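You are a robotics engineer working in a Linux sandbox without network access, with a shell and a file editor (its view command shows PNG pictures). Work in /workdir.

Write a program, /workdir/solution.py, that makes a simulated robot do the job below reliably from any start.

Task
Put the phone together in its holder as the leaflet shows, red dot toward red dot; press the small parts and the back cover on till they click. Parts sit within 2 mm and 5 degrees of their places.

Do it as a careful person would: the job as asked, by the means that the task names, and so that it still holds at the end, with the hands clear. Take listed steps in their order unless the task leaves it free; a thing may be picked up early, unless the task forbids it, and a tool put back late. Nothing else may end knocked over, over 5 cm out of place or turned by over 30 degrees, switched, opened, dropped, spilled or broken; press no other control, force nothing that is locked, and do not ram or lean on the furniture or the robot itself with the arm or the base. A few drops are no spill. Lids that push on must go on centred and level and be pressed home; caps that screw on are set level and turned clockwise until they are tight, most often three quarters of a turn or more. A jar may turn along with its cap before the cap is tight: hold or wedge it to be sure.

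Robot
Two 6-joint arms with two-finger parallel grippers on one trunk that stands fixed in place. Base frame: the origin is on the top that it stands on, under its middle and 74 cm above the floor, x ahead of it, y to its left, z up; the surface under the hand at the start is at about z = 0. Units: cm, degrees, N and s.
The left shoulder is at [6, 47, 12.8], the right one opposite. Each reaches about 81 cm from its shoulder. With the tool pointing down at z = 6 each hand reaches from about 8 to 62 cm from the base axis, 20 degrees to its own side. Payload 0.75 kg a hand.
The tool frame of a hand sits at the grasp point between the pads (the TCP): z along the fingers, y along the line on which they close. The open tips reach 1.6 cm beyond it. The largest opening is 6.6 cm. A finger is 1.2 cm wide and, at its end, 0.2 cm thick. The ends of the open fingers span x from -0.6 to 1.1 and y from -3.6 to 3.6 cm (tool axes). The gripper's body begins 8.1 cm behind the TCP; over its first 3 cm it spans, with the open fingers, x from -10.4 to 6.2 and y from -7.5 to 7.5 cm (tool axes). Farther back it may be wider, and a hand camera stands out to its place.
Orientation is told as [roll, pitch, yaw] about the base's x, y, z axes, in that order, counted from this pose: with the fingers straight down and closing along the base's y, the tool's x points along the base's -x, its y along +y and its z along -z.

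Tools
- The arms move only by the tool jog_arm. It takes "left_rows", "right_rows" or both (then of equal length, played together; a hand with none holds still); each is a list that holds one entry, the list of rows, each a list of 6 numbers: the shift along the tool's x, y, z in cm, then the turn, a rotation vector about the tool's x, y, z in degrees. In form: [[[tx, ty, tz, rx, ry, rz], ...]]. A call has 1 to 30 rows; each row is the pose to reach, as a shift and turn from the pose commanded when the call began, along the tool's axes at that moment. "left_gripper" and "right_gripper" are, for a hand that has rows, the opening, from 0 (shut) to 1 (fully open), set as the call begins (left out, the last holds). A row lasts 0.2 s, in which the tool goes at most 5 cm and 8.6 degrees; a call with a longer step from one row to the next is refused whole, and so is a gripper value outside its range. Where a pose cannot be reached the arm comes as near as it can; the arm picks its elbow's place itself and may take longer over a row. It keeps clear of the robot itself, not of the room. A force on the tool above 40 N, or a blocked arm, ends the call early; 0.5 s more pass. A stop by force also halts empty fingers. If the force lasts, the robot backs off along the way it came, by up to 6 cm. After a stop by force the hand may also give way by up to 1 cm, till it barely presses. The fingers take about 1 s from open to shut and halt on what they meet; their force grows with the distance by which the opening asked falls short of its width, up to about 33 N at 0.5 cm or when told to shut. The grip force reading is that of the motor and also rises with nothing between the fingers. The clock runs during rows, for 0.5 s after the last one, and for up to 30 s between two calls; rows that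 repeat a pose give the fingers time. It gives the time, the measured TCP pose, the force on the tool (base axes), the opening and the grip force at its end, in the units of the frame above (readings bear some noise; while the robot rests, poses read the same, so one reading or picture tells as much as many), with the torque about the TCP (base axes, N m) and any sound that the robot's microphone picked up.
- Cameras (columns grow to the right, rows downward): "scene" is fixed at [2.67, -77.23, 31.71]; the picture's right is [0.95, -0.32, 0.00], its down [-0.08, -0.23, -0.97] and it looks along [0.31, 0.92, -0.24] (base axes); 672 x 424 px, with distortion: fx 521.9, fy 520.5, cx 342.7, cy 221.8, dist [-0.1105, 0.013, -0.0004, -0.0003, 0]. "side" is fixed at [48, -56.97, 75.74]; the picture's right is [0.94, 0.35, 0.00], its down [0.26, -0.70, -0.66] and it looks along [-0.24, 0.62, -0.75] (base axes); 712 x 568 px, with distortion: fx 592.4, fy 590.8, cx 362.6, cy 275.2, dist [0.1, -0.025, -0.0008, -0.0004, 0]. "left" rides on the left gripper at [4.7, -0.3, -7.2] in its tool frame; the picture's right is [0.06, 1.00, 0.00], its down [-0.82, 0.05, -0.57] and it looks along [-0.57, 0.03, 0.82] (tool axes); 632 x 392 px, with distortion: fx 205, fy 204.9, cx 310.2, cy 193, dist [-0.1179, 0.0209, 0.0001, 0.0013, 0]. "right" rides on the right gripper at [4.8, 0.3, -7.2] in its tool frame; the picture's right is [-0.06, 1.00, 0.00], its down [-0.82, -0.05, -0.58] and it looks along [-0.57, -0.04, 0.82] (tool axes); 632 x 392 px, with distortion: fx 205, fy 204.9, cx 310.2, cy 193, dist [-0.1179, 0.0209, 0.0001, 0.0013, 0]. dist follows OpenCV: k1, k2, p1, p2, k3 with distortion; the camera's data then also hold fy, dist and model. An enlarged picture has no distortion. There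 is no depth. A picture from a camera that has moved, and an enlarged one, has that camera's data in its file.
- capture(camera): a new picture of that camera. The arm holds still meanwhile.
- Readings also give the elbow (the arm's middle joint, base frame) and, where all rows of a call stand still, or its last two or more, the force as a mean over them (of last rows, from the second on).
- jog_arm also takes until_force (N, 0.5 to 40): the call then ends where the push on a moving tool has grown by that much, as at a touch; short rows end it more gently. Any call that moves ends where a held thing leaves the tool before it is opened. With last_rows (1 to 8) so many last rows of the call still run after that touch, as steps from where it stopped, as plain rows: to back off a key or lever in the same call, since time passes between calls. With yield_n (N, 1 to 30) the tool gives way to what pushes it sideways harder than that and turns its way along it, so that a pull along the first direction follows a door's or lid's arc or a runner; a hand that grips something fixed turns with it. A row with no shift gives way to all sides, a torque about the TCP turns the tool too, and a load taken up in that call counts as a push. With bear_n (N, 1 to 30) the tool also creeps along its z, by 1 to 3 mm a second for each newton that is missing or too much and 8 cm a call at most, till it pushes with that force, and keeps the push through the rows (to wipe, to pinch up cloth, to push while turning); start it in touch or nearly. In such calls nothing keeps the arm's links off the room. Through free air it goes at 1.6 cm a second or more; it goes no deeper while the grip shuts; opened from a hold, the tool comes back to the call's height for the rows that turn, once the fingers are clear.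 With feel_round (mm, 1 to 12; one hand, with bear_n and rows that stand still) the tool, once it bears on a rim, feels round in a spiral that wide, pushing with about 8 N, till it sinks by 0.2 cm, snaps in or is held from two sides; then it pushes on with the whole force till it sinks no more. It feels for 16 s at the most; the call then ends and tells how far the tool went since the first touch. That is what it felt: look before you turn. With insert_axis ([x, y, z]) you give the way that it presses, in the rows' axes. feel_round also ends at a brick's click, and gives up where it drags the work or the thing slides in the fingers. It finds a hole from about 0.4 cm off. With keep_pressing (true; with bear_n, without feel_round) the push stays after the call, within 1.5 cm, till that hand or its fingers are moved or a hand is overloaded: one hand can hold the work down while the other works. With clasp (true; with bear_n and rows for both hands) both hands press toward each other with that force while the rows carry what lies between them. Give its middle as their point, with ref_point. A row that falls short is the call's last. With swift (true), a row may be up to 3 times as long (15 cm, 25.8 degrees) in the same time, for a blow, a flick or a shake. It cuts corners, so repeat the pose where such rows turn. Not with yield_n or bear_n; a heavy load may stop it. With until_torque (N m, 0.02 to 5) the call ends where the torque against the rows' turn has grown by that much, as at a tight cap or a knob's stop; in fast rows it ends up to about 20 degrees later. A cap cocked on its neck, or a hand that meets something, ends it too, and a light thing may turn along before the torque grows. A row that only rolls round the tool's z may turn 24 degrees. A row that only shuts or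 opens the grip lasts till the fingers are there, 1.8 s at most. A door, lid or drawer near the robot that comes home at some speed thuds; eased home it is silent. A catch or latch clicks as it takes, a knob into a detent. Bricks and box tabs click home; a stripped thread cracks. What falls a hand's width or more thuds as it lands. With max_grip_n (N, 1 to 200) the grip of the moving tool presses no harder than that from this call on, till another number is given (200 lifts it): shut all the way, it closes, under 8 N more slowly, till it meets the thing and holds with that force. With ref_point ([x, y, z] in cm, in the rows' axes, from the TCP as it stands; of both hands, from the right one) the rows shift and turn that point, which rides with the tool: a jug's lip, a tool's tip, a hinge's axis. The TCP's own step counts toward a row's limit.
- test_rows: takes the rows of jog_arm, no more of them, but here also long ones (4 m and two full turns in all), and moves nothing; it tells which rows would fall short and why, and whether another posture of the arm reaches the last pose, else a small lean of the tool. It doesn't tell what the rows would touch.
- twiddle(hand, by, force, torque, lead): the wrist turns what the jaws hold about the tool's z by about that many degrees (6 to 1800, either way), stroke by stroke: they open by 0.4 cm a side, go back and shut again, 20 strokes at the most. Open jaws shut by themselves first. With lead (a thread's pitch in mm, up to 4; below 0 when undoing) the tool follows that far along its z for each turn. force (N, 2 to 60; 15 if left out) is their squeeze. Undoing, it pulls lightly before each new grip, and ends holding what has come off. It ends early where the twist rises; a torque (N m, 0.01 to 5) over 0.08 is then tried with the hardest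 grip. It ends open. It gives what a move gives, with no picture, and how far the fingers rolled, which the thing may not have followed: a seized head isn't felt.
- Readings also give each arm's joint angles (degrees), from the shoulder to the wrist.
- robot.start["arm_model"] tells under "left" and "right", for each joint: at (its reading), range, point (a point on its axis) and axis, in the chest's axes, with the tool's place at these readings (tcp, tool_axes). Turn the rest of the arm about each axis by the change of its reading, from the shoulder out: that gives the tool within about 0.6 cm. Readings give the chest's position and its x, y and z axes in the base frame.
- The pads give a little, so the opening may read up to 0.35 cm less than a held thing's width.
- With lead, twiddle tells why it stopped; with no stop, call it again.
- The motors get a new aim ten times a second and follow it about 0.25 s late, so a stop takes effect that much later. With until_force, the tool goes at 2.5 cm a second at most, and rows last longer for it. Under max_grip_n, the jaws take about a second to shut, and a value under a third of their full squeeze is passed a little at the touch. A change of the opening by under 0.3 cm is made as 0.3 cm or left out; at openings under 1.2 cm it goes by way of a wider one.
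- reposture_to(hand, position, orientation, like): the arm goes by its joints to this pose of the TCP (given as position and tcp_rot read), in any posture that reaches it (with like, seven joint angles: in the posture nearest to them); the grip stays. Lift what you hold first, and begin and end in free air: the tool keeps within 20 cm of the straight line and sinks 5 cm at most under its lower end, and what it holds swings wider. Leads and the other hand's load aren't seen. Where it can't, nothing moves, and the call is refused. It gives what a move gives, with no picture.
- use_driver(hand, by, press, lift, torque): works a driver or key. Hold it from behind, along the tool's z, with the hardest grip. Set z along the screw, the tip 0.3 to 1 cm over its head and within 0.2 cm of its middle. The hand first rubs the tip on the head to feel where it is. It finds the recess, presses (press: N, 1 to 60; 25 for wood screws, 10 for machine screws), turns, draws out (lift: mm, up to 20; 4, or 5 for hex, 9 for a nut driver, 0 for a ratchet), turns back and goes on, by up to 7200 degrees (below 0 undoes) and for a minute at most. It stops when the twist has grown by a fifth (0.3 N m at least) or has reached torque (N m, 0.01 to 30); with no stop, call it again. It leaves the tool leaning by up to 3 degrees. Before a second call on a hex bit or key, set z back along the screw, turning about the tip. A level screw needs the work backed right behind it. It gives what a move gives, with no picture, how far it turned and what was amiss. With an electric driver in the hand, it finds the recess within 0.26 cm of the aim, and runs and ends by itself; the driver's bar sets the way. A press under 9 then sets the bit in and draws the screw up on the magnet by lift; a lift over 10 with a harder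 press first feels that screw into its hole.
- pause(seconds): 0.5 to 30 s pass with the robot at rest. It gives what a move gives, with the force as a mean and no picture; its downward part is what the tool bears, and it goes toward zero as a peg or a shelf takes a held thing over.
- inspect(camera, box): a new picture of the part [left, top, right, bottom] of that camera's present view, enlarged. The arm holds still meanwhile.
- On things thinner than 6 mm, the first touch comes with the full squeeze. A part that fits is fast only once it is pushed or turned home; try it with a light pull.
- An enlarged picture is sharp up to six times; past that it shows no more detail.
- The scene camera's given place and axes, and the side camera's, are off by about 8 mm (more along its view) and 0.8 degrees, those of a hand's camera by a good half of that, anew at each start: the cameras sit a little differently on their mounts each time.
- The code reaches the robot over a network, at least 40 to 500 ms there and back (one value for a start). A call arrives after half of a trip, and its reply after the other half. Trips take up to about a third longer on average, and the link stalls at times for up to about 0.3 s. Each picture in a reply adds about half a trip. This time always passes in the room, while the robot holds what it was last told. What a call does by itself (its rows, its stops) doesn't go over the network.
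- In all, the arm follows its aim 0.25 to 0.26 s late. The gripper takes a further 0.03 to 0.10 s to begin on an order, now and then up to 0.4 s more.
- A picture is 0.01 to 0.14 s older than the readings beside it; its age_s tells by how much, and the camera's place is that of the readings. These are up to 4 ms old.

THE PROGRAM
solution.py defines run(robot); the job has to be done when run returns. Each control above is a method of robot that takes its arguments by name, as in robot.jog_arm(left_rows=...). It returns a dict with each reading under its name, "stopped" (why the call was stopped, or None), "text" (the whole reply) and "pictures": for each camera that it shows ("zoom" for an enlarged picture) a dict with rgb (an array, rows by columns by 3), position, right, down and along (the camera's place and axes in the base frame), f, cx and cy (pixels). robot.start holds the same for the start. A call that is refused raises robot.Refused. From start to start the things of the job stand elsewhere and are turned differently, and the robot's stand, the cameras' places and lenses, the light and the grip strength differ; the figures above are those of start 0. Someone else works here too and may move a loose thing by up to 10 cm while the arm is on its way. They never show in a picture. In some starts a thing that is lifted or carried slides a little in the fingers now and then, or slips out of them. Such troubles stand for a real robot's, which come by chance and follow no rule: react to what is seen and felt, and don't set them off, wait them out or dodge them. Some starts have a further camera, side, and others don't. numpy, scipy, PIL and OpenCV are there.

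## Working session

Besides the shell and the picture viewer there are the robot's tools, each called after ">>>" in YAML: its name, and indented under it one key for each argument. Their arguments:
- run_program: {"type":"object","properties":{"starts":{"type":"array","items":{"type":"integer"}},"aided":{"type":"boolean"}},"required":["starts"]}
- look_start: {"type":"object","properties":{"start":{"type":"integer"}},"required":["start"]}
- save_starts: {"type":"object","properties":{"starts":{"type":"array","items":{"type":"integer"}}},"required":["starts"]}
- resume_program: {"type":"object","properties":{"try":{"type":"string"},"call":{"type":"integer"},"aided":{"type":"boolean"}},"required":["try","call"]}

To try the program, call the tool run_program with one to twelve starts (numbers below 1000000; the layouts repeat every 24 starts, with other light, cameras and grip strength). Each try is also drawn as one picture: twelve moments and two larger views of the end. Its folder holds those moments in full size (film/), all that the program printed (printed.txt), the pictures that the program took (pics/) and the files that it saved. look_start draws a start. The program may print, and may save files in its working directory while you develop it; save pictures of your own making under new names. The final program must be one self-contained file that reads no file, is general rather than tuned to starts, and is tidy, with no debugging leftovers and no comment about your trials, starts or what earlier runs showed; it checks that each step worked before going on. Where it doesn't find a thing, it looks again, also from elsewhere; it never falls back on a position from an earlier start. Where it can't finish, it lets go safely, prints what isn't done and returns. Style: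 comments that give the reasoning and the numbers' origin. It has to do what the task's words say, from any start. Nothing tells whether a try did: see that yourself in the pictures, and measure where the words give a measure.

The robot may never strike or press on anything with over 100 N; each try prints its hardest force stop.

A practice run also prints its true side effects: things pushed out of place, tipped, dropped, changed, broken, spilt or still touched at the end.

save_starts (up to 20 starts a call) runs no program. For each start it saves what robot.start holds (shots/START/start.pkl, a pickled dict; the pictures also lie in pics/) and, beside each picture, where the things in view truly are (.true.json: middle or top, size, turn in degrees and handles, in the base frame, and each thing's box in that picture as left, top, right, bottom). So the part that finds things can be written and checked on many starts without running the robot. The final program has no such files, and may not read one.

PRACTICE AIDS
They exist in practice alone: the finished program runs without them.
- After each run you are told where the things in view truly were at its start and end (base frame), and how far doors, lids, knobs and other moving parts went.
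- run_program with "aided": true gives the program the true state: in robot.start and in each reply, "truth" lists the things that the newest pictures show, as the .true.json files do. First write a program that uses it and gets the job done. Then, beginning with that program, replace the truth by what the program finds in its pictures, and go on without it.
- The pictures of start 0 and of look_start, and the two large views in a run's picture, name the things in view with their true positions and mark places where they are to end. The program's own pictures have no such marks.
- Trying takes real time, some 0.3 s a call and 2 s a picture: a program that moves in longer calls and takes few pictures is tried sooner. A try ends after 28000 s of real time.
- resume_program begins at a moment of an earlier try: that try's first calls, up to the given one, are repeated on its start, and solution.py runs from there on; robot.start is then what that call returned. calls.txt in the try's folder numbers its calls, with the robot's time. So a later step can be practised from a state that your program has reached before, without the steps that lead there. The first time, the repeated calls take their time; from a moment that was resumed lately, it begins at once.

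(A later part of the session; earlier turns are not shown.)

View /workdir/dev/m.png

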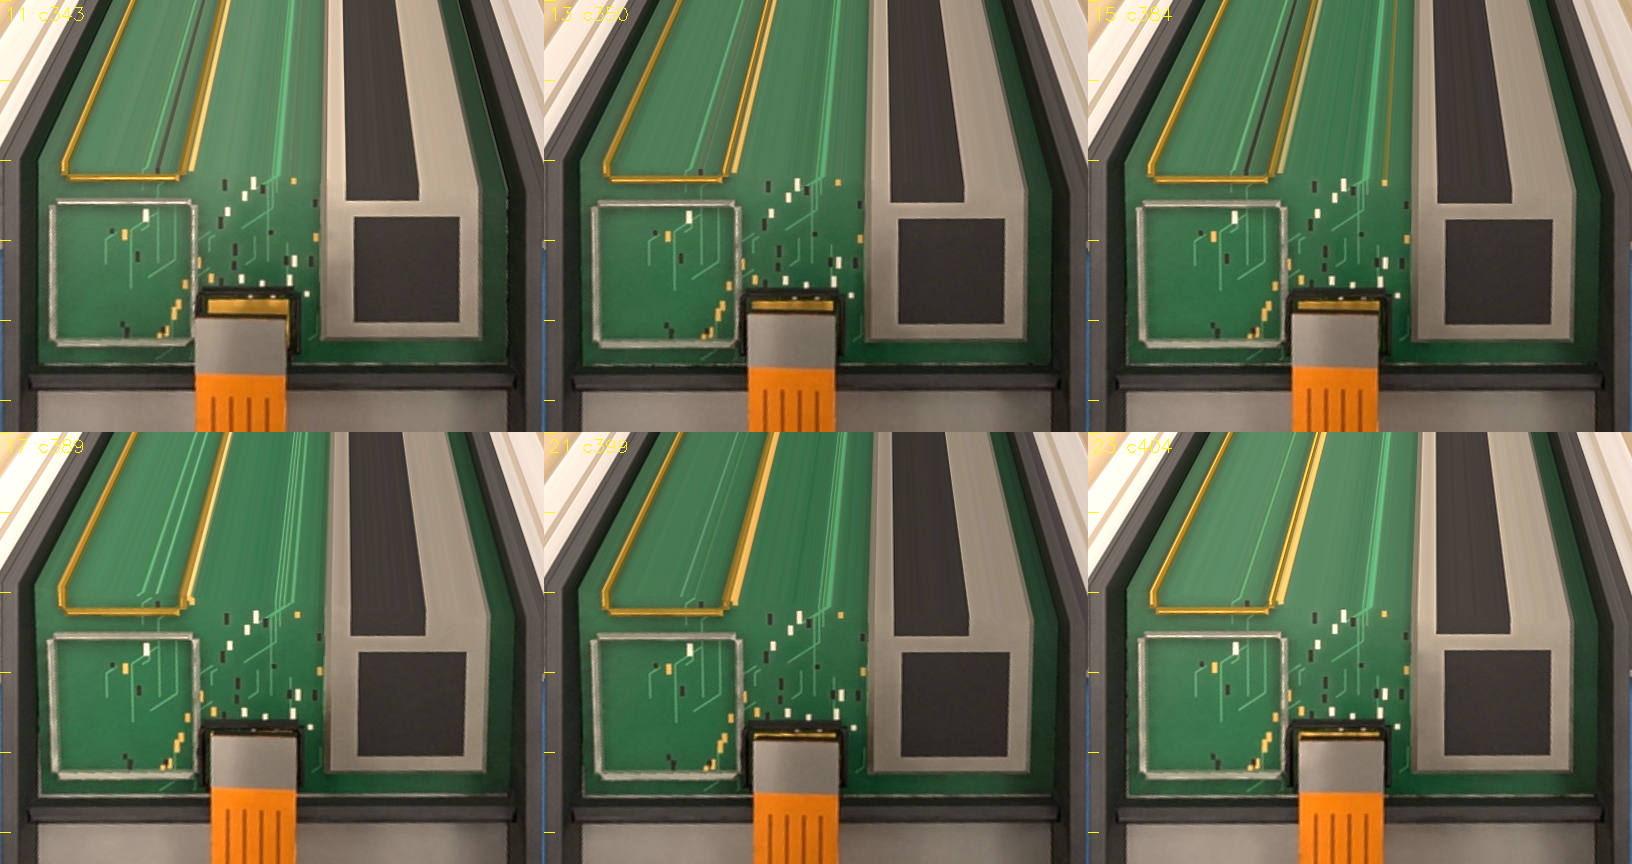

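```bash
cd /workdir/dev; wc -l src/*.py; cat src/a_geom.py src/b_edges.py
```

```text
   55 src/a_geom.py
  243 src/b_edges.py
  350 src/c_arm.py
  122 src/d_models.py
   27 src/e_find.py
  244 src/f_job.py
 1041 total
import copy
from dataclasses import dataclass

import cv2
import numpy as np
from scipy.spatial.transform import Rotation

inv = np.linalg.inv


# ---------------------------------------------------------------- poses (4 x 4, cm, degrees)

def pose(x=0.0, y=0.0, z=0.0, yaw=0.0):
    """A level pose."""
    return twist([x, y, z, 0, 0, yaw])


def twist(v):
    """The pose of a shift (cm) and a rotation vector (degrees)."""
    T = np.eye(4)
    T[:3, :3] = cv2.Rodrigues(np.radians(np.asarray(v[3:], float)))[0]
    T[:3, 3] = v[:3]
    return T


def untwist(T):
    return np.r_[T[:3, 3], Rotation.from_matrix(T[:3, :3]).as_rotvec(degrees=True)]


def frame_of(position, axes):
    """A pose from a place and three axes, which the readings give rounded."""
    T = np.eye(4)
    T[:3, :3] = Rotation.from_matrix(np.array(axes, float).T).as_matrix()
    T[:3, 3] = position
    return T


def apply(T, points):
    return np.asarray(points, float) @ T[:3, :3].T + T[:3, 3]


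def yaw_of(T):
    return np.degrees(np.arctan2(T[1, 0], T[0, 0]))


def tilt_of(T):
    return np.degrees(np.arccos(min(1.0, abs(T[2, 2]))))


def wrap(angle, period=360):
    return (angle + period / 2) % period - period / 2


# A hand with its fingers straight down and closing along y.
DOWN = np.diag([-1.0, 1.0, -1.0, 1.0])


# ---------------------------------------------------------------- edge models

# How the inside of an outline differs from its outside, as a direction in RGB. Only the sign along
# this direction is used, so the light's brightness and colour do not matter. ANY takes every step.
BLUE = np.array([-1.0, 0.0, 1.0]) / np.sqrt(2)
LIGHT = np.ones(3) / np.sqrt(3)
RED = np.array([2.0, -1.0, -1.0]) / np.sqrt(6)
GREEN = np.array([-1.0, 2.0, -1.0]) / np.sqrt(6)
WARM, DARK, ANY = -BLUE, -LIGHT, np.zeros(3)
GRAIN = 6.0  # grey levels: smaller steps are the camera's noise


def spread_over(length, step):
    count = int(np.ceil(length / step - 0.05))
    return (np.arange(count) + 0.5) / max(count, 1)


class Outline:
    """A rectangle with round corners (a circle where they meet), as points on its edge.

    z is one height, or two for an upright side: the height of the edge that shows on the sides
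    that face the camera, and on the others. That is (foot, top) for a block, (top, foot) for a pit.
    """

    def __init__(self, x, y, length, width, radius, z, contrast, step=0.1, corners=True):
        a, b = length / 2 - radius, width / 2 - radius
        spots, normals = [], []
        for k, (cx, cy, run) in enumerate([(a, b, b), (-a, b, a), (-a, -b, b), (a, -b, a)]):
            n = np.array([np.cos(k * np.pi / 2), np.sin(k * np.pi / 2)])
            for s in spread_over(2 * run, step):
                spots.append([cx, cy] + radius * n + 2 * run * s * np.array([n[1], -n[0]]))
                normals.append(n)
            for s in spread_over(radius * np.pi / 2 if corners else 0, step):
                n = np.array([np.cos((k + s) * np.pi / 2), np.sin((k + s) * np.pi / 2)])
                spots.append([cx, cy] + radius * n)
                normals.append(n)
        spots, count = np.array(spots) + [x, y], len(spots)
        self.near, self.far = (np.c_[spots, np.full(count, height)] for height in np.resize(z, 2))
        self.along = np.cross([0, 0, 1.0], np.c_[normals, np.zeros(count)])
        self.contrast = np.tile(contrast, (count, 1))


class Edge:
    """A straight edge that, seen from above, has the thing on its left."""

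    def __init__(self, start, end, contrast, step=0.1):
        run = np.subtract(end, start)
        self.near = self.far = start + np.outer(spread_over(np.linalg.norm(run), step), run)
        self.along = np.tile(run / np.linalg.norm(run), (len(self.far), 1))
        self.contrast = np.tile(contrast, (len(self.far), 1))


class Shape:
    """A rigid thing: its outlines, and boxes (x, y, length, width, foot, top) that hide others."""

    def __init__(self, outlines, boxes=()):
        self.near, self.far, self.along, self.contrast = (
            np.vstack([getattr(outline, name) for outline in outlines])
            for name in ("near", "far", "along", "contrast"))
        self.outward = np.cross(self.along, [0, 0, 1.0])
        self.half, self.top = np.abs(self.far[:, :2]).max(0), self.far[:, 2].max()
        boxes = np.reshape(boxes, (-1, 6))
        self.low = np.c_[boxes[:, :2] - boxes[:, 2:4] / 2, boxes[:, 4]]
        self.high = np.c_[boxes[:, :2] + boxes[:, 2:4] / 2, boxes[:, 5]]

    def hides(self, eye, points, margin):
        """Which points lie behind a box, seen from eye; all in this shape's own frame."""
        ray = eye - points + 1e-9
        grow = np.outer(margin, [1, 1, 0]) - 0.015  # a box does not hide its own edges
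        hidden = np.zeros(len(points), bool)
        for low, high in zip(self.low, self.high):
            t0, t1 = ((low - grow - points) / ray).T, ((high + grow - points) / ray).T
            enter, leave = np.maximum.reduce(np.minimum(t0, t1)), np.minimum.reduce(np.maximum(t0, t1))
            hidden |= (enter < leave) & (leave > 0) & (enter < 1)
        return hidden


class Thing:
    """A thing and where it is, counted from its base: another thing, an arm or the table (None).

    home is where it is expected, play how far it may be from there (3 in cm, 3 in degrees), local
    the newest measurement, and share how much of its outline that measurement found.
    """

    def __init__(self, name, shape, base=None, home=None, play=None):
        self.name, self.shape, self.share = name, shape, 0.0
        self.put(base, home, play)

    def put(self, base, home, play=None):
        self.base, self.home, self.local, self.play = base, home, home, play

    @property
    def pose(self):
        return self.local if self.base is None else self.base.pose @ self.local

    @property
    def stack(self):
        """The thing and all that carries it, down to a board, the holder or an arm."""
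        if isinstance(self.base, Thing):
            return [self, *self.base.stack]
        return [self] if self.base is None else [self, self.base]

    @property
    def site(self):
        return self.stack[-1]

    def corners(self, margin):
        return rectangle(self.pose, *self.shape.half + margin)


def rectangle(T, half_length, half_width):
    return apply(T, [[i * half_length, j * half_width, 0] for i in (1, -1) for j in (1, -1)])


# ---------------------------------------------------------------- pictures

class View:
    """An enlarged picture, which has no distortion, and the pose that its camera is taken to have."""

    def __init__(self, picture, camera):
        self.rgb = np.asarray(picture["rgb"])[..., :3].astype(np.float32)
        self.f, self.centre = picture["f"], np.array([picture["cx"], picture["cy"]])
        self.pose = camera
        self.size = np.array(self.rgb.shape[1::-1])
        self.masked = np.zeros(self.rgb.shape[:2], np.uint8)

    def without(self, things):
        """This view with the outlines of these things masked."""
        view, cover = copy.copy(self), np.zeros_like(self.masked)
        for thing in things:
            shape = thing.shape
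            pixels = self.project(apply(thing.pose, np.vstack([shape.near, shape.far, shape.far * [1, 1, 0]])))
            cv2.fillConvexPoly(cover, cv2.convexHull(np.clip(pixels, -9999, 9999).astype(np.int32)), 1)
        view.masked = self.masked | cv2.dilate(cover, np.ones((7, 7), np.uint8))
        return view

    def local(self, points):
        return (points - self.pose[:3, 3]) @ self.pose[:3, :3]

    def project(self, points):
        local = self.local(points)
        return self.centre + self.f * local[..., :2] / np.maximum(local[..., 2:], 0.1)

    def colours(self, pixels):
        pixels = pixels.astype(np.float32)
        return cv2.remap(self.rgb, pixels[..., 0], pixels[..., 1], cv2.INTER_LINEAR,
                         borderMode=cv2.BORDER_REPLICATE)

    def free(self, pixels):
        """Which pixels lie in the picture and not on the fingers."""
        inside = ((pixels > 3) & (pixels < self.size - 4)).all(-1)
        u, v = np.moveaxis(np.where(inside[..., None], pixels, 0).round().astype(int), -1, 0)
        return inside & (self.masked[v, u] == 0)

    def edges(self, things, others=()):
        """The visible edge points of things: place, direction, contrast and the thing's index."""
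        found, eye = [], self.pose[:3, 3]
        for index, thing in enumerate(things):
            shape, T = thing.shape, thing.pose
            facing = ((apply(inv(T), eye) - shape.far) * shape.outward).sum(1) > 0
            points = apply(T, np.where(facing[:, None], shape.near, shape.far))
            found.append((points, shape.along @ T[:3, :3].T, shape.contrast, np.full(len(points), index)))
        points, along, contrast, owner = (np.concatenate(column) for column in zip(*found))
        keep = self.free(self.project(points))
        for index, thing in enumerate([*things, *others]):
            back, margin = inv(thing.pose), 0.03 * (owner[keep] != index)
            keep[keep] = ~thing.shape.hides(apply(back, eye), apply(back, points[keep]), margin)
        return points[keep], along[keep], contrast[keep], owner[keep]

    def across(self, points, along):
        """The pixels of edge points and their outward normals in the picture."""
        pixels = self.project(points)
        step = self.project(points + 0.01 * along) - pixels
        step /= np.linalg.norm(step, axis=1, keepdims=True) + 1e-12
        return pixels, np.c_[-step[:, 1], step[:, 0]]

    def steps(self, pixels, normals, contrast, reach):
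        """Where within reach (pixels) along each normal the colour steps most, and how strongly."""
        if not len(pixels):
            return np.zeros(0), np.zeros(0)
        offsets = np.arange(-reach.max() - 2.5, reach.max() + 2.6, 0.5)
        line = pixels[:, None] + offsets[:, None] * normals[:, None]
        side = np.c_[normals[:, 1], -normals[:, 0]][:, None]
        profile = sum(self.colours(line + s * side) for s in (-1.2, 0, 1.2)) / 3
        fall = (profile[:, :-4] + profile[:, 1:-3] - profile[:, 3:-1] - profile[:, 4:]) / 2
        strength = np.where(contrast.any(1)[:, None], np.einsum("nkc,nc->nk", fall, contrast),
                            np.linalg.norm(fall, axis=2))
        offsets, middle, reach = offsets[3:-3], strength[:, 1:-1], reach[:, None]
        peak = (middle >= strength[:, :-2]) & (middle > strength[:, 2:]) & (np.abs(offsets) < reach + 1)
        worth = np.where(peak & self.free(line[:, 3:-3]), np.sqrt(np.maximum(middle, 0)), 0)
        best = (worth * np.exp(-0.5 * (offsets / reach) ** 2)).argmax(1)
        row = np.arange(len(best))
        left, mid, right = (strength[row, best + i] for i in range(3))
        fine = 0.25 * (left - right) / np.minimum(left - 2 * mid + right, -1e-6)
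        return offsets[best] + np.clip(fine, -0.5, 0.5), worth[row, best] ** 2

    def match(self, things, others, reach):
        """For each visible edge point: its place and owner, how far the picture's edge lies off it
        (cm, within reach), that edge's strength, how a shift of the point counts, and a pixel's size."""
        points, along, contrast, owner = self.edges(things, others)
        pixels, normals = self.across(points, along)
        local = self.local(points)
        pixel = np.maximum(local[:, 2], 2) / self.f
        offset, strength = self.steps(pixels, normals, contrast, np.clip(reach / pixel, 2, 40))
        pull = np.c_[normals, -(normals * local[:, :2]).sum(1) / local[:, 2]] @ self.pose[:3, :3].T
        return points, owner, offset * pixel, strength, pull, pixel


def fit(views, things, loose, reaches, others=()):
    """Moves the loose things so that the outlines of things fall on the edges in the views.

    loose gives for each thing that may move its play and the frame, in its own, that this play
    counts in. others only hide. reaches holds the search widths in cm, coarse to fine. Returns
    the share of the visible edge points that were found in the end.
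    """
    prior = np.diag(1 / np.square(np.concatenate([play for play, _ in loose.values()])))
    carries = np.array([[base in thing.stack for thing in things] for base in loose])
    for reach in reaches:
        matches = [view.match(things, others, reach) for view in views]
        points, owner, offset, strength, pull, pixel = (np.concatenate(column) for column in zip(*matches))
        slopes, so_far = [], []
        for carried, (thing, (_, pivot)) in zip(carries, loose.items()):
            T = thing.pose @ pivot
            turn = np.radians(np.cross(points - T[:3, 3], pull))
            slopes.append(np.c_[pull @ T[:3, :3], turn @ T[:3, :3]] * carried[owner, None])
            so_far.append(untwist(inv(thing.home @ pivot) @ thing.local @ pivot))
        J, so_far = np.hstack(slopes), np.concatenate(so_far)
        # An edge is good to a third of a pixel and the outlines to 0.1 mm. Some 16 neighbouring
        # points share such an error, so together they count for one.
        scatter = np.hypot(pixel / 3, 0.01)
        trust = np.clip((strength - GRAIN) / (3 * GRAIN), 0, 1) / (16 * scatter ** 2 + (reach / 4) ** 2)
        change = np.zeros(len(prior))
        for width in reach * np.geomspace(1.5, 0.35, 5):
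            weight = trust * np.maximum(0, 1 - ((offset - J @ change) / np.maximum(width, 3 * scatter)) ** 2) ** 2
            change = np.linalg.solve(J.T @ (weight[:, None] * J) + prior, J.T @ (weight * offset) - prior @ so_far)
        for move, (thing, (_, pivot)) in zip(change.reshape(-1, 6), loose.items()):
            thing.local = thing.local @ pivot @ twist(move) @ inv(pivot)
    found = (np.abs(offset - J @ change) < 2.5 * scatter) & (strength > GRAIN)
    for index, thing in enumerate(things):
        thing.share = found[owner == index].sum() / max(12, (owner == index).sum())
    return found.sum() / max(12, len(found))
```

```bash
cd /workdir/dev; cat src/c_arm.py
```

```text
# ---------------------------------------------------------------- the arms

# The hand frame sits midway between the fingertips' ends, z up and y along the closing line. The
# tips reach 1.6 cm beyond the TCP and span the tool's x from -0.6 to 1.1 cm.
TIPS = DOWN @ pose(x=-0.25, z=-1.6)
FULL_OPENING = 6.6
# From shoulder to wrist the straight arm measures 60.6 cm. Fine work keeps the elbow bent by 35
# degrees, plain moves by 25.
EASY_STRETCH, FULL_STRETCH = 57.8, 59.2
STIFFNESS = np.array([4.4, 4.4, 4.4, 1.5, 1.5, 1.5])  # N m a degree, measured by pressing on the table


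def finger(side, opening, length):
    """The silhouette of a fingertip as the hand camera sees it, in the hand frame.

    It runs down the outer edge on the camera's side, round the 1.0 x 0.16 cm end and up the far
    inner edge. The slopes were measured in pictures at several openings.
    """
    corners = np.array([[-0.5 - 0.201 * length, 0.157 + 0.456 * length, length],
                        [-0.5, 0.157, 0], [-0.5, 0, 0], [0.5, 0, 0],
                        [0.5 + 0.346 * length, 0.096 * length, length]])
    return (corners + [0, opening / 2 - 0.009, 0]) * [1, side, 1]


def fingers(opening):
    edges = []
    for side in (1, -1):
        corners = finger(side, opening, 2.0)[::side]
        edges += [Edge(a, b, DARK, 0.08) for a, b in zip(corners, corners[1:])]
    return Shape(edges)


class Chain:
    """An arm's six joints, from the model that the robot gives."""

    JOINTS = [0, 1, 3, 4, 5, 6]  # the third of the seven is fixed

    def __init__(self, model, chest):
        self.at = np.array(model["at"])[self.JOINTS]
        self.points = apply(chest, model["point"])[self.JOINTS]
        axes = np.array(model["axis"])[self.JOINTS] @ chest[:3, :3].T
        self.axes = axes / np.linalg.norm(axes, axis=1, keepdims=True)
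        self.hand = chest @ frame_of(model["tcp"], model["tool_axes"]) @ TIPS
        self.shoulder, self.wrist = self.points[1], apply(inv(self.hand), self.points[4])

    def forward(self, joints):
        """The hand's pose, and how it shifts (cm) and turns (degrees) per degree of each joint."""
        T, axes, points = np.eye(4), [], []
        for axis, point, angle in zip(self.axes, self.points, joints - self.at):
            axes.append(T[:3, :3] @ axis)
            points.append(apply(T, point))
            T = T @ pose(*point) @ twist([0, 0, 0, *axis * angle]) @ pose(*-point)
        T = T @ self.hand
        return T, np.c_[np.radians(np.cross(axes, T[:3, 3] - points)), axes].T

    def solve(self, goal, joints):
        for _ in range(30):
            T, slopes = self.forward(joints)
            miss = np.r_[goal[:3, 3] - T[:3, 3], untwist(goal @ inv(T))[3:]]
            step = np.linalg.lstsq(slopes, miss, rcond=1e-4)[0]
            joints = joints + step * min(1, 20 / (np.abs(step).max() + 1e-9))
            if np.abs(miss).max() < 1e-4:
                break
        return joints


class Link:
    """The robot's controls; it keeps the newest readings and all that the microphone heard."""

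    def __init__(self, robot):
        self.robot, self.reading, self.clicks, self.calm = robot, robot.start, 0, True

    def call(self, control, **arguments):
        reply = getattr(self.robot, control)(**arguments)
        if "left_position" in reply:
            self.reading, self.calm = reply, control == "pause"
        self.clicks += any(sound in str(reply.get("heard")) for sound in ("snap", "click"))
        return reply

    def rest(self):
        """Waits for the wrist to stop swinging; a picture brings no readings of its own."""
        if not self.calm:
            self.call("pause", seconds=0.5)


class Arm:
    """An arm with its hand camera. Goals are true poses of the hand frame in the world.

    The readings come from the motors and are off by millimetres and degrees. Each look at known
    things measures that error (shift and turn), which then holds near that pose.
    """

    def __init__(self, link, side):
        start = link.robot.start
        self.link, self.side, self.sign = link, side, 1 if side == "left" else -1
        model = start["arm_model"][side]
        self.chain = Chain(model, pose(*np.subtract(self.reading("position"), model["tcp"])))
        self.lens = start["pictures"][side]
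        camera = frame_of(self.lens["position"], [self.lens[k] for k in ("right", "down", "along")])
        self.mount = inv(self.read) @ camera
        self.shift, self.turn, self.errors = np.zeros(3), np.eye(4), {}
        self.command, self.toggle, self.landed, self.bias = self.read, 0, False, np.zeros((2, 3))

    # ---- readings

    def reading(self, name):
        return self.link.reading[f"{self.side}_{name}"]

    @property
    def read(self):
        T = pose(*self.reading("position"))
        T[:3, :3] = Rotation.from_euler("xyz", self.reading("tcp_rot"), degrees=True).as_matrix()
        return T @ DOWN @ TIPS

    @property
    def pose(self):
        return self.to_true(self.read)

    @property
    def joints(self):
        """The joint angles, refined by the pose, which is given with more digits."""
        joints, read = np.array(self.reading("joint angles"))[Chain.JOINTS], self.read
        T, slopes = self.chain.forward(joints)
        miss = np.r_[read[:3, 3] - T[:3, 3], untwist(read @ inv(T))[3:]]
        # The readings scatter by 0.03 degrees for a joint, 0.01 cm and 0.05 degrees for the pose.
        noise = np.diag(np.square([0.01] * 3 + [0.05] * 3)) / 0.03 ** 2
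        return joints + slopes.T @ np.linalg.solve(slopes @ slopes.T + noise, miss)

    def to_true(self, read):
        return pose(*read[:3, 3] + self.shift) @ self.turn @ pose(*-read[:3, 3]) @ read

    def to_read(self, true):
        return pose(*true[:3, 3] - self.shift) @ inv(self.turn) @ pose(*-true[:3, 3]) @ true

    def correct(self, views, site):
        """Takes in that a site appears away from its home in these views: it is the hand that is off."""
        back, site.local = site.home @ inv(site.local), site.home
        read, true = self.read, back @ self.pose
        self.shift = true[:3, 3] - read[:3, 3]
        self.turn = frame_of([0, 0, 0], read[:3, :3] @ true[:3, :3].T)
        self.errors.setdefault(site.name, []).append((true, self.shift, self.turn))
        for view in views:
            view.pose = back @ view.pose

    def recall(self, site, goal):
        """Takes up the error that was measured nearest to goal; a degree of lean counts as 2 mm."""
        def distance(sample):
            return np.linalg.norm(sample[0][:3, 3] - goal[:3, 3]) + 11 * np.linalg.norm(sample[0][:3, 2] - goal[:3, 2])

        if site.name in self.errors:
            _, self.shift, self.turn = min(self.errors[site.name][::-1], key=distance)

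    # ---- pictures

    def picture(self, points=None):
        """A picture enlarged to hold these points of the world, or the whole one."""
        self.link.rest()
        height, width = self.lens["rgb"].shape[:2]
        box = [0, 0, width, height]
        if points is not None:
            local = apply(inv(self.pose @ self.mount), points)
            flat = local[:, :2] / np.maximum(local[:, 2:], 0.5 * np.hypot(*local[:, :2].T)[:, None])
            k1, k2 = self.lens["dist"][:2]
            r2 = (flat ** 2).sum(1, keepdims=True)
            pixels = flat * (1 + k1 * r2 + k2 * r2 ** 2) * self.lens["f"]
            pixels += [self.lens["cx"], self.lens["cy"]]
            # Below the fingertips, at two thirds of the height, the camera sees only the room.
            pixels = np.clip(pixels, 0, [width, 0.66 * height])
            low, high = pixels.min(0), pixels.max(0)
            half = np.clip(max((high - low) / [width, height]), 1 / 6, 1) * np.array([width, height]) / 2
            middle = np.clip((low + high) / 2, half, [width, height] - half)
            box = [int(round(v)) for v in (*middle - half, *middle + half)]
        reply = self.link.call("inspect", camera=self.side, box=box)
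        view = View(reply["pictures"]["zoom"], self.pose @ self.mount)
        for side in (1, -1):
            # From 1.2 cm above its tip, a finger and the gripper fill the picture out to its side.
            corners = np.vstack([finger(side, self.reading("opening"), 1.2)[:-1],
                                 finger(side, self.reading("opening"), 8.0)[-1]])
            corners = np.vstack([corners, corners[[-1, 0]] + [0, 40 * side, 0]])
            outline = view.project(apply(self.pose, corners)).round().astype(np.int32)
            cv2.fillPoly(view.masked, [outline], 1)
        view.masked = cv2.dilate(view.masked, np.ones((7, 7), np.uint8))
        return view

    def calibrate(self):
        """Finds the camera's true place on the hand from the fingertips in its pictures."""
        self.grip(FULL_OPENING)
        tips = np.vstack([finger(side, FULL_OPENING, 1.0) for side in (1, -1)])
        seen = Thing("fingers", fingers(self.reading("opening")), None, np.eye(4))
        for close, reaches in ((False, (1.5, 1, 0.6, 0.3, 0.15)), (True, (0.2, 0.1, 0.05, 0.03, 0.03))):
            view = self.picture(apply(self.pose @ seen.local, tips) if close else None)
            view.masked[:], view.pose = 0, self.mount
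            # The mount is off by up to 1 cm along the camera's view, 0.5 cm across and 0.5 degrees.
            share = fit([view], [seen], {seen: ([1, 1, 2, 0.5, 0.5, 0.5], self.mount)}, reaches)
        self.mount = inv(seen.local) @ self.mount
        return share > 0.8

    # ---- moves

    def play(self, commands, opening=None, **options):
        """Sends poses of the hand, as the readings count them, as rows."""
        back = inv(self.command @ inv(TIPS))
        options[f"{self.side}_rows"] = [[untwist(back @ T @ inv(TIPS)).tolist() for T in commands]]
        if opening is not None:
            options[f"{self.side}_gripper"] = float(np.clip(opening / FULL_OPENING, 0, 1))
        self.command = commands[-1]
        return self.link.call("jog_arm", **options)["stopped"]

    def grip(self, opening, **options):
        return self.play([self.command] * 3, opening, **options)

    def aim(self, command):
        """Sends a pose outright. Unlike rows, which count from the last command, it cannot drift."""
        tcp = command @ inv(TIPS) @ DOWN
        self.command = command
        return self.link.call("reposture_to", hand=self.side, position=tcp[:3, 3].tolist(),
                              orientation=Rotation.from_matrix(tcp[:3, :3]).as_euler("xyz", True).tolist(),
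                              like=self.reading("joint angles"))["stopped"]

    def wound(self, T):
        """The wrist's turn for a pose: its yaw, counted from the direction of the arm."""
        outward = T[:2, 3] - self.chain.shoulder[:2]
        return wrap(yaw_of(T) - np.degrees(np.arctan2(outward[1], outward[0])))

    def stretch(self, goal):
        return np.linalg.norm(apply(self.to_read(goal), self.chain.wrist) - self.chain.shoulder)

    def lean_for(self, goal, axis, stretch):
        """The least turn about an axis of the hand frame that brings goal within reach."""
        for angle in np.arange(0, 45, 0.5):
            for lean in (twist([0, 0, 0, *np.multiply(axis, sign * angle)]) for sign in (1, -1)):
                if self.stretch(goal @ lean) < stretch:
                    return lean
        raise Trouble(f"the {self.side} arm cannot reach {goal[:3, 3].round()}")

    def glide(self, command, step, opening=None):
        """Takes the command along a straight line, step cm and 7 degrees a row at most."""
        start = self.command
        # The wrist cannot turn through 180 degrees, so the hand takes the way that avoids it.
        winding = self.wound(command) - self.wound(start)
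        turn = winding + wrap(yaw_of(command) - yaw_of(start) - winding)
        run = command[:3, 3] - start[:3, 3]
        lean = untwist(inv(pose(yaw=turn) @ start) @ command)[3:]
        count = int(np.ceil(max(np.linalg.norm(run) / step, (abs(turn) + np.linalg.norm(lean)) / 7, 1)))
        rows = [pose(*start[:3, 3] + s * run, s * turn) @ pose(*-start[:3, 3]) @ start
                @ twist([0, 0, 0, *s * lean]) for s in np.arange(1, count + 1) / count]
        # A row's turn is a rotation vector from the call's start, so a call turns under 180 degrees.
        for first in range(0, count, 24):
            stopped = self.play(rows[first:first + 24] + rows[-1:] * 2 * (first + 24 >= count), opening)
            if stopped:
                raise Trouble(f"the {self.side} arm was stopped: {stopped}")

    def lead(self, joints, change):
        """The command under which the joints, from where they are, go on by change (degrees).

        The command has to carry the arm's weight and then to overcome most of the friction; inside
        the friction a joint still creeps by about 4 % of its lead each second. The values were
        measured in free air. The shoulder's grow with the reach, which is its lift per degree.
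        """
        lift = self.chain.forward(joints + change)[1][2, 1]
        sag = np.array([0, 1.3 * lift, -0.47, 0, -0.05, 0])
        rub = np.array([0.26, 0.2 - 0.4 * lift, 0.25, 0.05, 0.05, 0.15])
        return joints + change + sag + rub * np.tanh(change / 0.06)

    def travel(self, goal, step=3.0, opening=None):
        """A plain move, good to a few millimetres; the hand leans where it must to get there."""
        sideways = np.cross([0, 0, 1], goal[:3, 3] - self.chain.shoulder) @ goal[:3, :3]
        goal = goal @ self.lean_for(goal, sideways / np.linalg.norm(sideways), FULL_STRETCH)
        joints = self.joints
        guess = joints + np.eye(6)[5] * (self.wound(self.to_read(goal)) - self.wound(self.read))
        change = self.chain.solve(self.to_read(goal), guess) - joints
        self.glide(self.chain.forward(self.lead(joints, change))[0], step, opening)

    def miss(self, goal):
        """The shift and turn that the fingertips lack to goal, in the base's axes."""
        target, read = self.to_read(goal), self.read
        return np.r_[target[:3, 3] - read[:3, 3], untwist(target @ inv(read))[3:]]

    def step(self, goal, gently):
        """A short move toward goal; gently, the big joints only creep and so stop at a touch.

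        Every new command lands the loose wrist anew, with a scatter of about 0.6 mm at the tips,
        but one within 1.3 mm of the last is ignored. The shoulder has friction to spare, so its
        command takes turns being 1.1 mm high and low, which it does not follow.
        """
        joints = self.joints
        change = self.chain.solve(self.to_read(goal), joints) - joints
        slopes = self.chain.forward(joints)[1][[0, 1, 5, 2]]
        if gently:
            # The wrist makes up for the miss in x, y and yaw, and the shoulder for the height.
            miss = self.miss(goal)[[0, 1, 5, 2]]
            shoulder = np.linalg.solve(slopes[:, [1, 3, 4, 5]], miss)[0]
            change[:3] = np.clip([change[0], shoulder, change[2] / 10], -0.03, [0.03, 0.07, 0.03])
            change[1] = max(change[1], 0.6 * shoulder)
            change[3:] = np.linalg.solve(slopes[:3, 3:], miss[:3])
            if self.landed:
                self.bias[self.toggle] += 0.35 * change[3:]
        else:
            self.bias = np.zeros((2, 3))
        self.toggle, self.landed = 1 - self.toggle, gently
        aim = self.lead(joints, change)
        aim[1] += 0.22 * (self.toggle - 0.5) / slopes[3, 1]
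        aim[3:] += self.bias[self.toggle]
        return self.aim(self.chain.forward(aim)[0])

    def settle(self, goal, across, up, turn=1.0, lane=None):
        """Brings the fingertips to goal within across (level) and up (cm) and turn (yaw, degrees).

        It steps till the wrist happens to land well. With a lane (cm) it goes gently: within that
        of the line to goal it keeps the command and lets the shoulder creep on. Returns whether it
        got there; it gives up where something under the hand stops it.
        """
        left, best, idle, self.landed = np.inf, np.inf, 0, False
        for _ in range(120):
            miss = self.miss(goal)
            level, fall = np.hypot(*miss[:2]), abs(miss[2])
            if abs(miss[5]) < turn and level < across and fall < up:
                return True
            idle = (idle + 1) * (miss[2] < -up and fall > best - 0.02)
            best = min(best, fall) if idle else fall
            if idle > 12:
                break
            if lane and abs(miss[5]) < turn and level < lane and up < fall < left - 0.012:
                self.link.call("pause", seconds=float(np.clip(40 * fall, 1.5, 3)))
                left, self.landed = fall, False
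            else:
                self.step(goal, bool(lane))
                left = np.inf
        return False

    def push(self, forces):
        """Bears straight down with each force in turn (N) till something clicks, then lets off.

        A command that simply lay lower would push sideways half as hard, since the wrist is softer
        than the shoulder. So each joint gets the lead that its own share of the load calls for.
        """
        joints, clicks = self.joints, self.link.clicks
        share = -np.degrees(self.chain.forward(joints)[1][2]) / 100 / STIFFNESS
        for force in forces:
            stopped = self.play([self.chain.forward(self.lead(joints, force * share))[0]] * 2)
            if stopped or self.link.clicks > clicks:
                break
        self.play([self.chain.forward(self.lead(joints, s * force * share))[0] for s in (0.6, 0.3, 0)])
        return self.link.clicks > clicks


class Trouble(Exception):
    """A step did not work out."""
```

```bash
cd /workdir/dev; cat src/d_models.py src/e_find.py
```

```text
# ---------------------------------------------------------------- the things

# All measures (cm) come from fitting these outlines to hand camera pictures from all sides. A
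# part's x points to the red dot once it is in the phone, and its z = 0 is the face it rests on.
SIGNS = (1, -1)
PAD, PEDESTAL = 2.0, 1.4  # heights over the table: the holder's pad, the parts on their boards
FLOOR, WALL = 0.2, 0.78  # heights in the frame
PCB, FENCE = 0.065, 0.12  # a circuit board's thickness, and its sockets' height over it


def circle(x, y, diameter, z, contrast, step=0.1):
    return Outline(x, y, diameter, diameter, diameter / 2, z, contrast, step)


def block(length, width, height, *marks):
    """A small box with marks on its top. Its sides mirror what is round it, so they are left out."""
    return Shape([Outline(0, 0, length, width, 0, height, ANY, min(0.2, width / 12)), *marks],
                 [(0, 0, length, width, 0, height)])


def socket(x, y, length, width, contrast):
    return [Outline(x, y, length + 0.16, width + 0.16, 0.12, (PCB, PCB + FENCE), contrast, 0.12, False),
            Outline(x, y, length, width, 0.05, (PCB + 0.11, PCB), -contrast, 0.12, False)]


def board(length, width):
    return Shape([Outline(0, 0, length, width, 0.85, (0.19, 0.4), BLUE, 0.4)])


STOPS = ([(i * 4.79, j * 3.53, 1.8, 0.615) for i in SIGNS for j in SIGNS]
         + [(i * 7.325, 0, 0.615, 3.6) for i in SIGNS])
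HOLDER = Shape([Outline(0, 0, 15.32, 7.73, 0.1, (0.87, PAD), BLUE, 0.25, False),
                Outline(0, 0, 19.11, 10.33, 0.6, (0, 0.79), BLUE, 0.4, False),
                circle(8.626, 0, 1.28, 0.87, RED, 0.15),
                *[circle(i * 8.677, j * 4.285, 0.32, 1.0, DARK, 0.1) for i in SIGNS for j in SIGNS],
                *[Outline(x, y, a, b, 0, 2.337, ANY, 0.15, False) for x, y, a, b in STOPS],
                *[Outline(x, y, a - 0.4, b - 0.4, 0, 2.543, LIGHT, 0.15, False) for x, y, a, b in STOPS]],
               [(0, 0, 15.3, 7.7, 0.87, PAD), *[(x, y, a - 0.1, b - 0.1, PAD, 2.337) for x, y, a, b in STOPS]])

SHAPES = {
    "frame": Shape([Outline(0, 0, 14.03, 6.41, 0.95, (0.1, WALL), ANY, 0.2),
                    Outline(0, 0, 13.58, 5.955, 0.735, (WALL, FLOOR), LIGHT, 0.2),
                    Outline(-1.105, 0, 5.0, 4.2, 0, 0.213, DARK, 0.2),
                    circle(4.606, 0, 1.29, 0.213, RED, 0.15),
                    *[Outline(x, 0, 0.2, 5.6, 0, (FLOOR, 0.54), DARK, 0.2, False) for x in (-4.512, 2.3)]],
                   [(0, 0, 13.4, 5.8, 0, FLOOR), *[(0, i * 3.09, 12.4, 0.22, 0, WALL) for i in SIGNS],
                    *[(i * 6.9, 0, 0.22, 4.8, 0, WALL) for i in SIGNS],
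                    *[(x, 0, 0.16, 5.9, 0, 0.5) for x in (-4.512, 2.3)]]),
    "main board": Shape([Outline(0, 0, 4.29, 5.855, 0.7, (0.02, PCB), ANY, 0.15, False),
                         Outline(-0.945, -1.655, 1.3, 1.3, 0, 0.234, DARK),
                         Outline(0.354, -1.356, 0.9, 0.9, 0, 0.234, DARK),
                         Outline(-0.349, -1.597, 3.01, 2.0, 0, (PCB, 0.125), RED, 0.15),
                         Outline(-1.63, 0.296, 0.607, 1.01, 0, 0.135, WARM),
                         *socket(-0.987, 1.85, 1.673, 1.673, RED), *socket(0.914, 1.85, 1.372, 1.372, RED)],
                        [(0, 0, 4.29, 5.855, 0, PCB)]),
    "charging board": Shape([Outline(0, 0, 2.07, 5.866, 0.65, (0.02, PCB), ANY, 0.12, False),
                             Outline(0.545, 0.295, 0.607, 1.01, 0, 0.13, WARM),
                             Outline(-0.66, 0, 0.696, 0.886, 0.1, 0.27, WARM, 0.1, False),
                             *socket(0.07, 1.603, 1.665, 1.07, WARM), *socket(0.07, -1.435, 1.665, 1.572, DARK)],
                            [(0, 0, 2.07, 5.866, 0, PCB)]),
    "large camera": block(1.61, 1.61, 0.313, circle(0, 0, 1.206, (0.313, 0.412), DARK)),
    "small camera": block(1.31, 1.31, 0.313, circle(0, 0, 0.981, (0.313, 0.412), DARK)),
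    "shield": block(3.2, 2.2, 0.093, *[circle(0.46 * (i - 2.5), 0.6 * j, 0.13, 0.093, DARK, 0.12)
                                       for i in range(6) for j in (-1, 0, 1)]),
    "vibration motor": block(1.61, 1.01, 0.3, Outline(0, 0, 1.01, 0.606, 0.164, 0.3, -RED)),
    "loudspeaker": block(1.61, 1.51, 0.33, Outline(0, 0, 1.156, 1.057, 0.22, 0.33, LIGHT)),
    "battery": block(6.53, 5.874, 0.361, Outline(2.96, 0, 0.61, 5.874, 0, 0.361, WARM, 0.2),
                     Outline(1.654, 2.3, 1.5, 1.2, 0.42, 0.361, GREEN)),
    "connector strip": Shape([Outline(0, 0, 7.51, 1.01, 0, 0.025, WARM, 0.15),
                              *[Outline(i * 4.06, 0, 0.614, 1.01, 0, 0.038, ANY) for i in SIGNS]],
                             [(0, 0, 8.73, 1.01, -0.02, 0.025)]),
    "back cover": Shape([Outline(0, 0, 14.0, 6.385, 0.935, 0.075, ANY, 0.2),
                         circle(3.606, 1.85, 1.607, 0.22, LIGHT), circle(3.606, 1.85, 1.13, 0.22, DARK),
                         circle(5.507, 1.85, 1.306, 0.22, LIGHT), circle(5.507, 1.85, 0.917, 0.22, DARK)],
                        [(0, 0, 14.0, 4.8, 0, 0.075), (0, 0, 12.4, 6.385, 0, 0.075),
                         (0, 0, 13.5, 5.9, 0, 0.075)]),
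}

BOARDS = {"left": (21, 20), "right": (27, 20)}


@dataclass
class Step:
    """What there is to know about one part."""

    name: str
    board: str  # the board it lies on, and so the arm that fetches it
    slot: tuple  # its place on that board
    seat: str  # what it goes into
    place: tuple  # its place in that
    width: float  # across the fingers
    grip: tuple  # where the fingertips take it: x, y, z, yaw in its own frame
    ledge: float  # how high over its place the fingertips must stay when they let go
    drop: float  # how high over its place it is let go at the least
    presses: tuple = ()  # where it is pressed till it clicks: x, y, z in its own frame
    squeeze: float = 15  # N


# The leaflet's order.
SOCKET = 0.155
STEPS = [
    Step("frame", "left", (0.045, -5.2), "holder", (0, 0, PAD), 6.41, (0, 0, 0.48, 0), 0.55, 0.03),
    Step("main board", "left", (-6.585, 4.8), "frame", (4.593, 0, 0.26), 5.855, (-0.3, 0, -0.08, 0), 0.57, 0),
    Step("charging board", "right", (-10.82, 4.6), "frame", (-5.7, 0, 0.26), 5.866, (0.3, 0, -0.08, 0), 0.57, 0),
    Step("large camera", "left", (1.03, 4.79), "main board", (-0.987, 1.85, SOCKET), 1.61, (0, 0, 0.1, 90),
         0, 0.16, ((0, 0, 0.41),)),
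    Step("small camera", "left", (6.63, 4.79), "main board", (0.914, 1.85, SOCKET), 1.31, (0, 0, 0.1, 0),
         0, 0.16, ((0, 0, 0.41),)),
    Step("shield", "right", (5.2, 7.0), "main board", (-0.349, -1.597, 0.28), 3.2, (0, 0, -0.15, 90),
         0, 0.18, ((0, 0, 0.09),)),
    Step("vibration motor", "right", (-5.4, 7.0), "charging board", (0.07, 1.603, SOCKET), 1.01, (0, 0, 0.08, 0),
         0, 0.16, ((0, 0, 0.3),)),
    Step("loudspeaker", "right", (-5.4, 2.2), "charging board", (0.07, -1.435, SOCKET), 1.51, (0, 0, 0.1, 0),
         0, 0.16, ((0, 0, 0.33),)),
    Step("battery", "right", (8.607, -5.615), "frame", (-1.106, 0, 0.26), 5.874, (0, 0, 0.17, 0), 0.57, 0),
    Step("connector strip", "right", (5.2, 2.2), "frame", (-1.093, 0.295, 0.66), 1.01, (0, 0, -0.42, 0),
         0.03, 0.16, ((0, 0, 0.025),)),
    Step("back cover", "right", (-5.2, -5.62), "frame", (0, 0, WALL + 0.06), 6.39, (0, 0, -0.22, 0),
         0.02, 0.16, ((0, 0, 0.075),)),
]


def likeliest_place(view, length, width, z, side):
    """Where a blue rectangle of this size lies at height z, as (score, level pose), or roughly so.

    The picture is laid flat on a grid; the score is the share of a band inside the rectangle's
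    edge that is blue and of a band outside it that is not. side keeps to one half of the table.
    """
    cell = 0.5
    xs, ys = np.arange(-5, 65, cell), np.arange(-60, 60, cell)
    grid = np.stack([*np.meshgrid(xs, ys, indexing="ij"), np.full((len(xs), len(ys)), z)], -1)
    pixels = view.project(grid)
    colour = view.colours(pixels)
    blue = (colour[..., 2] - colour[..., 0]) > 0.15 * colour.sum(-1) + 2
    flat = (np.where(blue, 1, -1) * view.free(pixels)).astype(np.float32)
    u, v = np.meshgrid(*[np.arange(-40, 41) * cell] * 2, indexing="ij")
    best = (-1, None)
    for yaw in range(-180, 0, 4):
        c, s = np.cos(np.radians(yaw)), np.sin(np.radians(yaw))
        out = np.maximum(np.abs(c * u + s * v) - length / 2, np.abs(c * v - s * u) - width / 2)
        bands = np.float32((out > -2) & (out < 0)) - np.float32((out > 0) & (out < 1.5))
        score = cv2.filter2D(flat, -1, bands, borderType=cv2.BORDER_CONSTANT) / np.abs(bands).sum()
        score[:, side * ys < 0] = -1
        i, j = np.unravel_index(score.argmax(), score.shape)
        if score[i, j] > best[0]:
            best = score[i, j], pose(xs[i], ys[j], 0, yaw)
    return best
```

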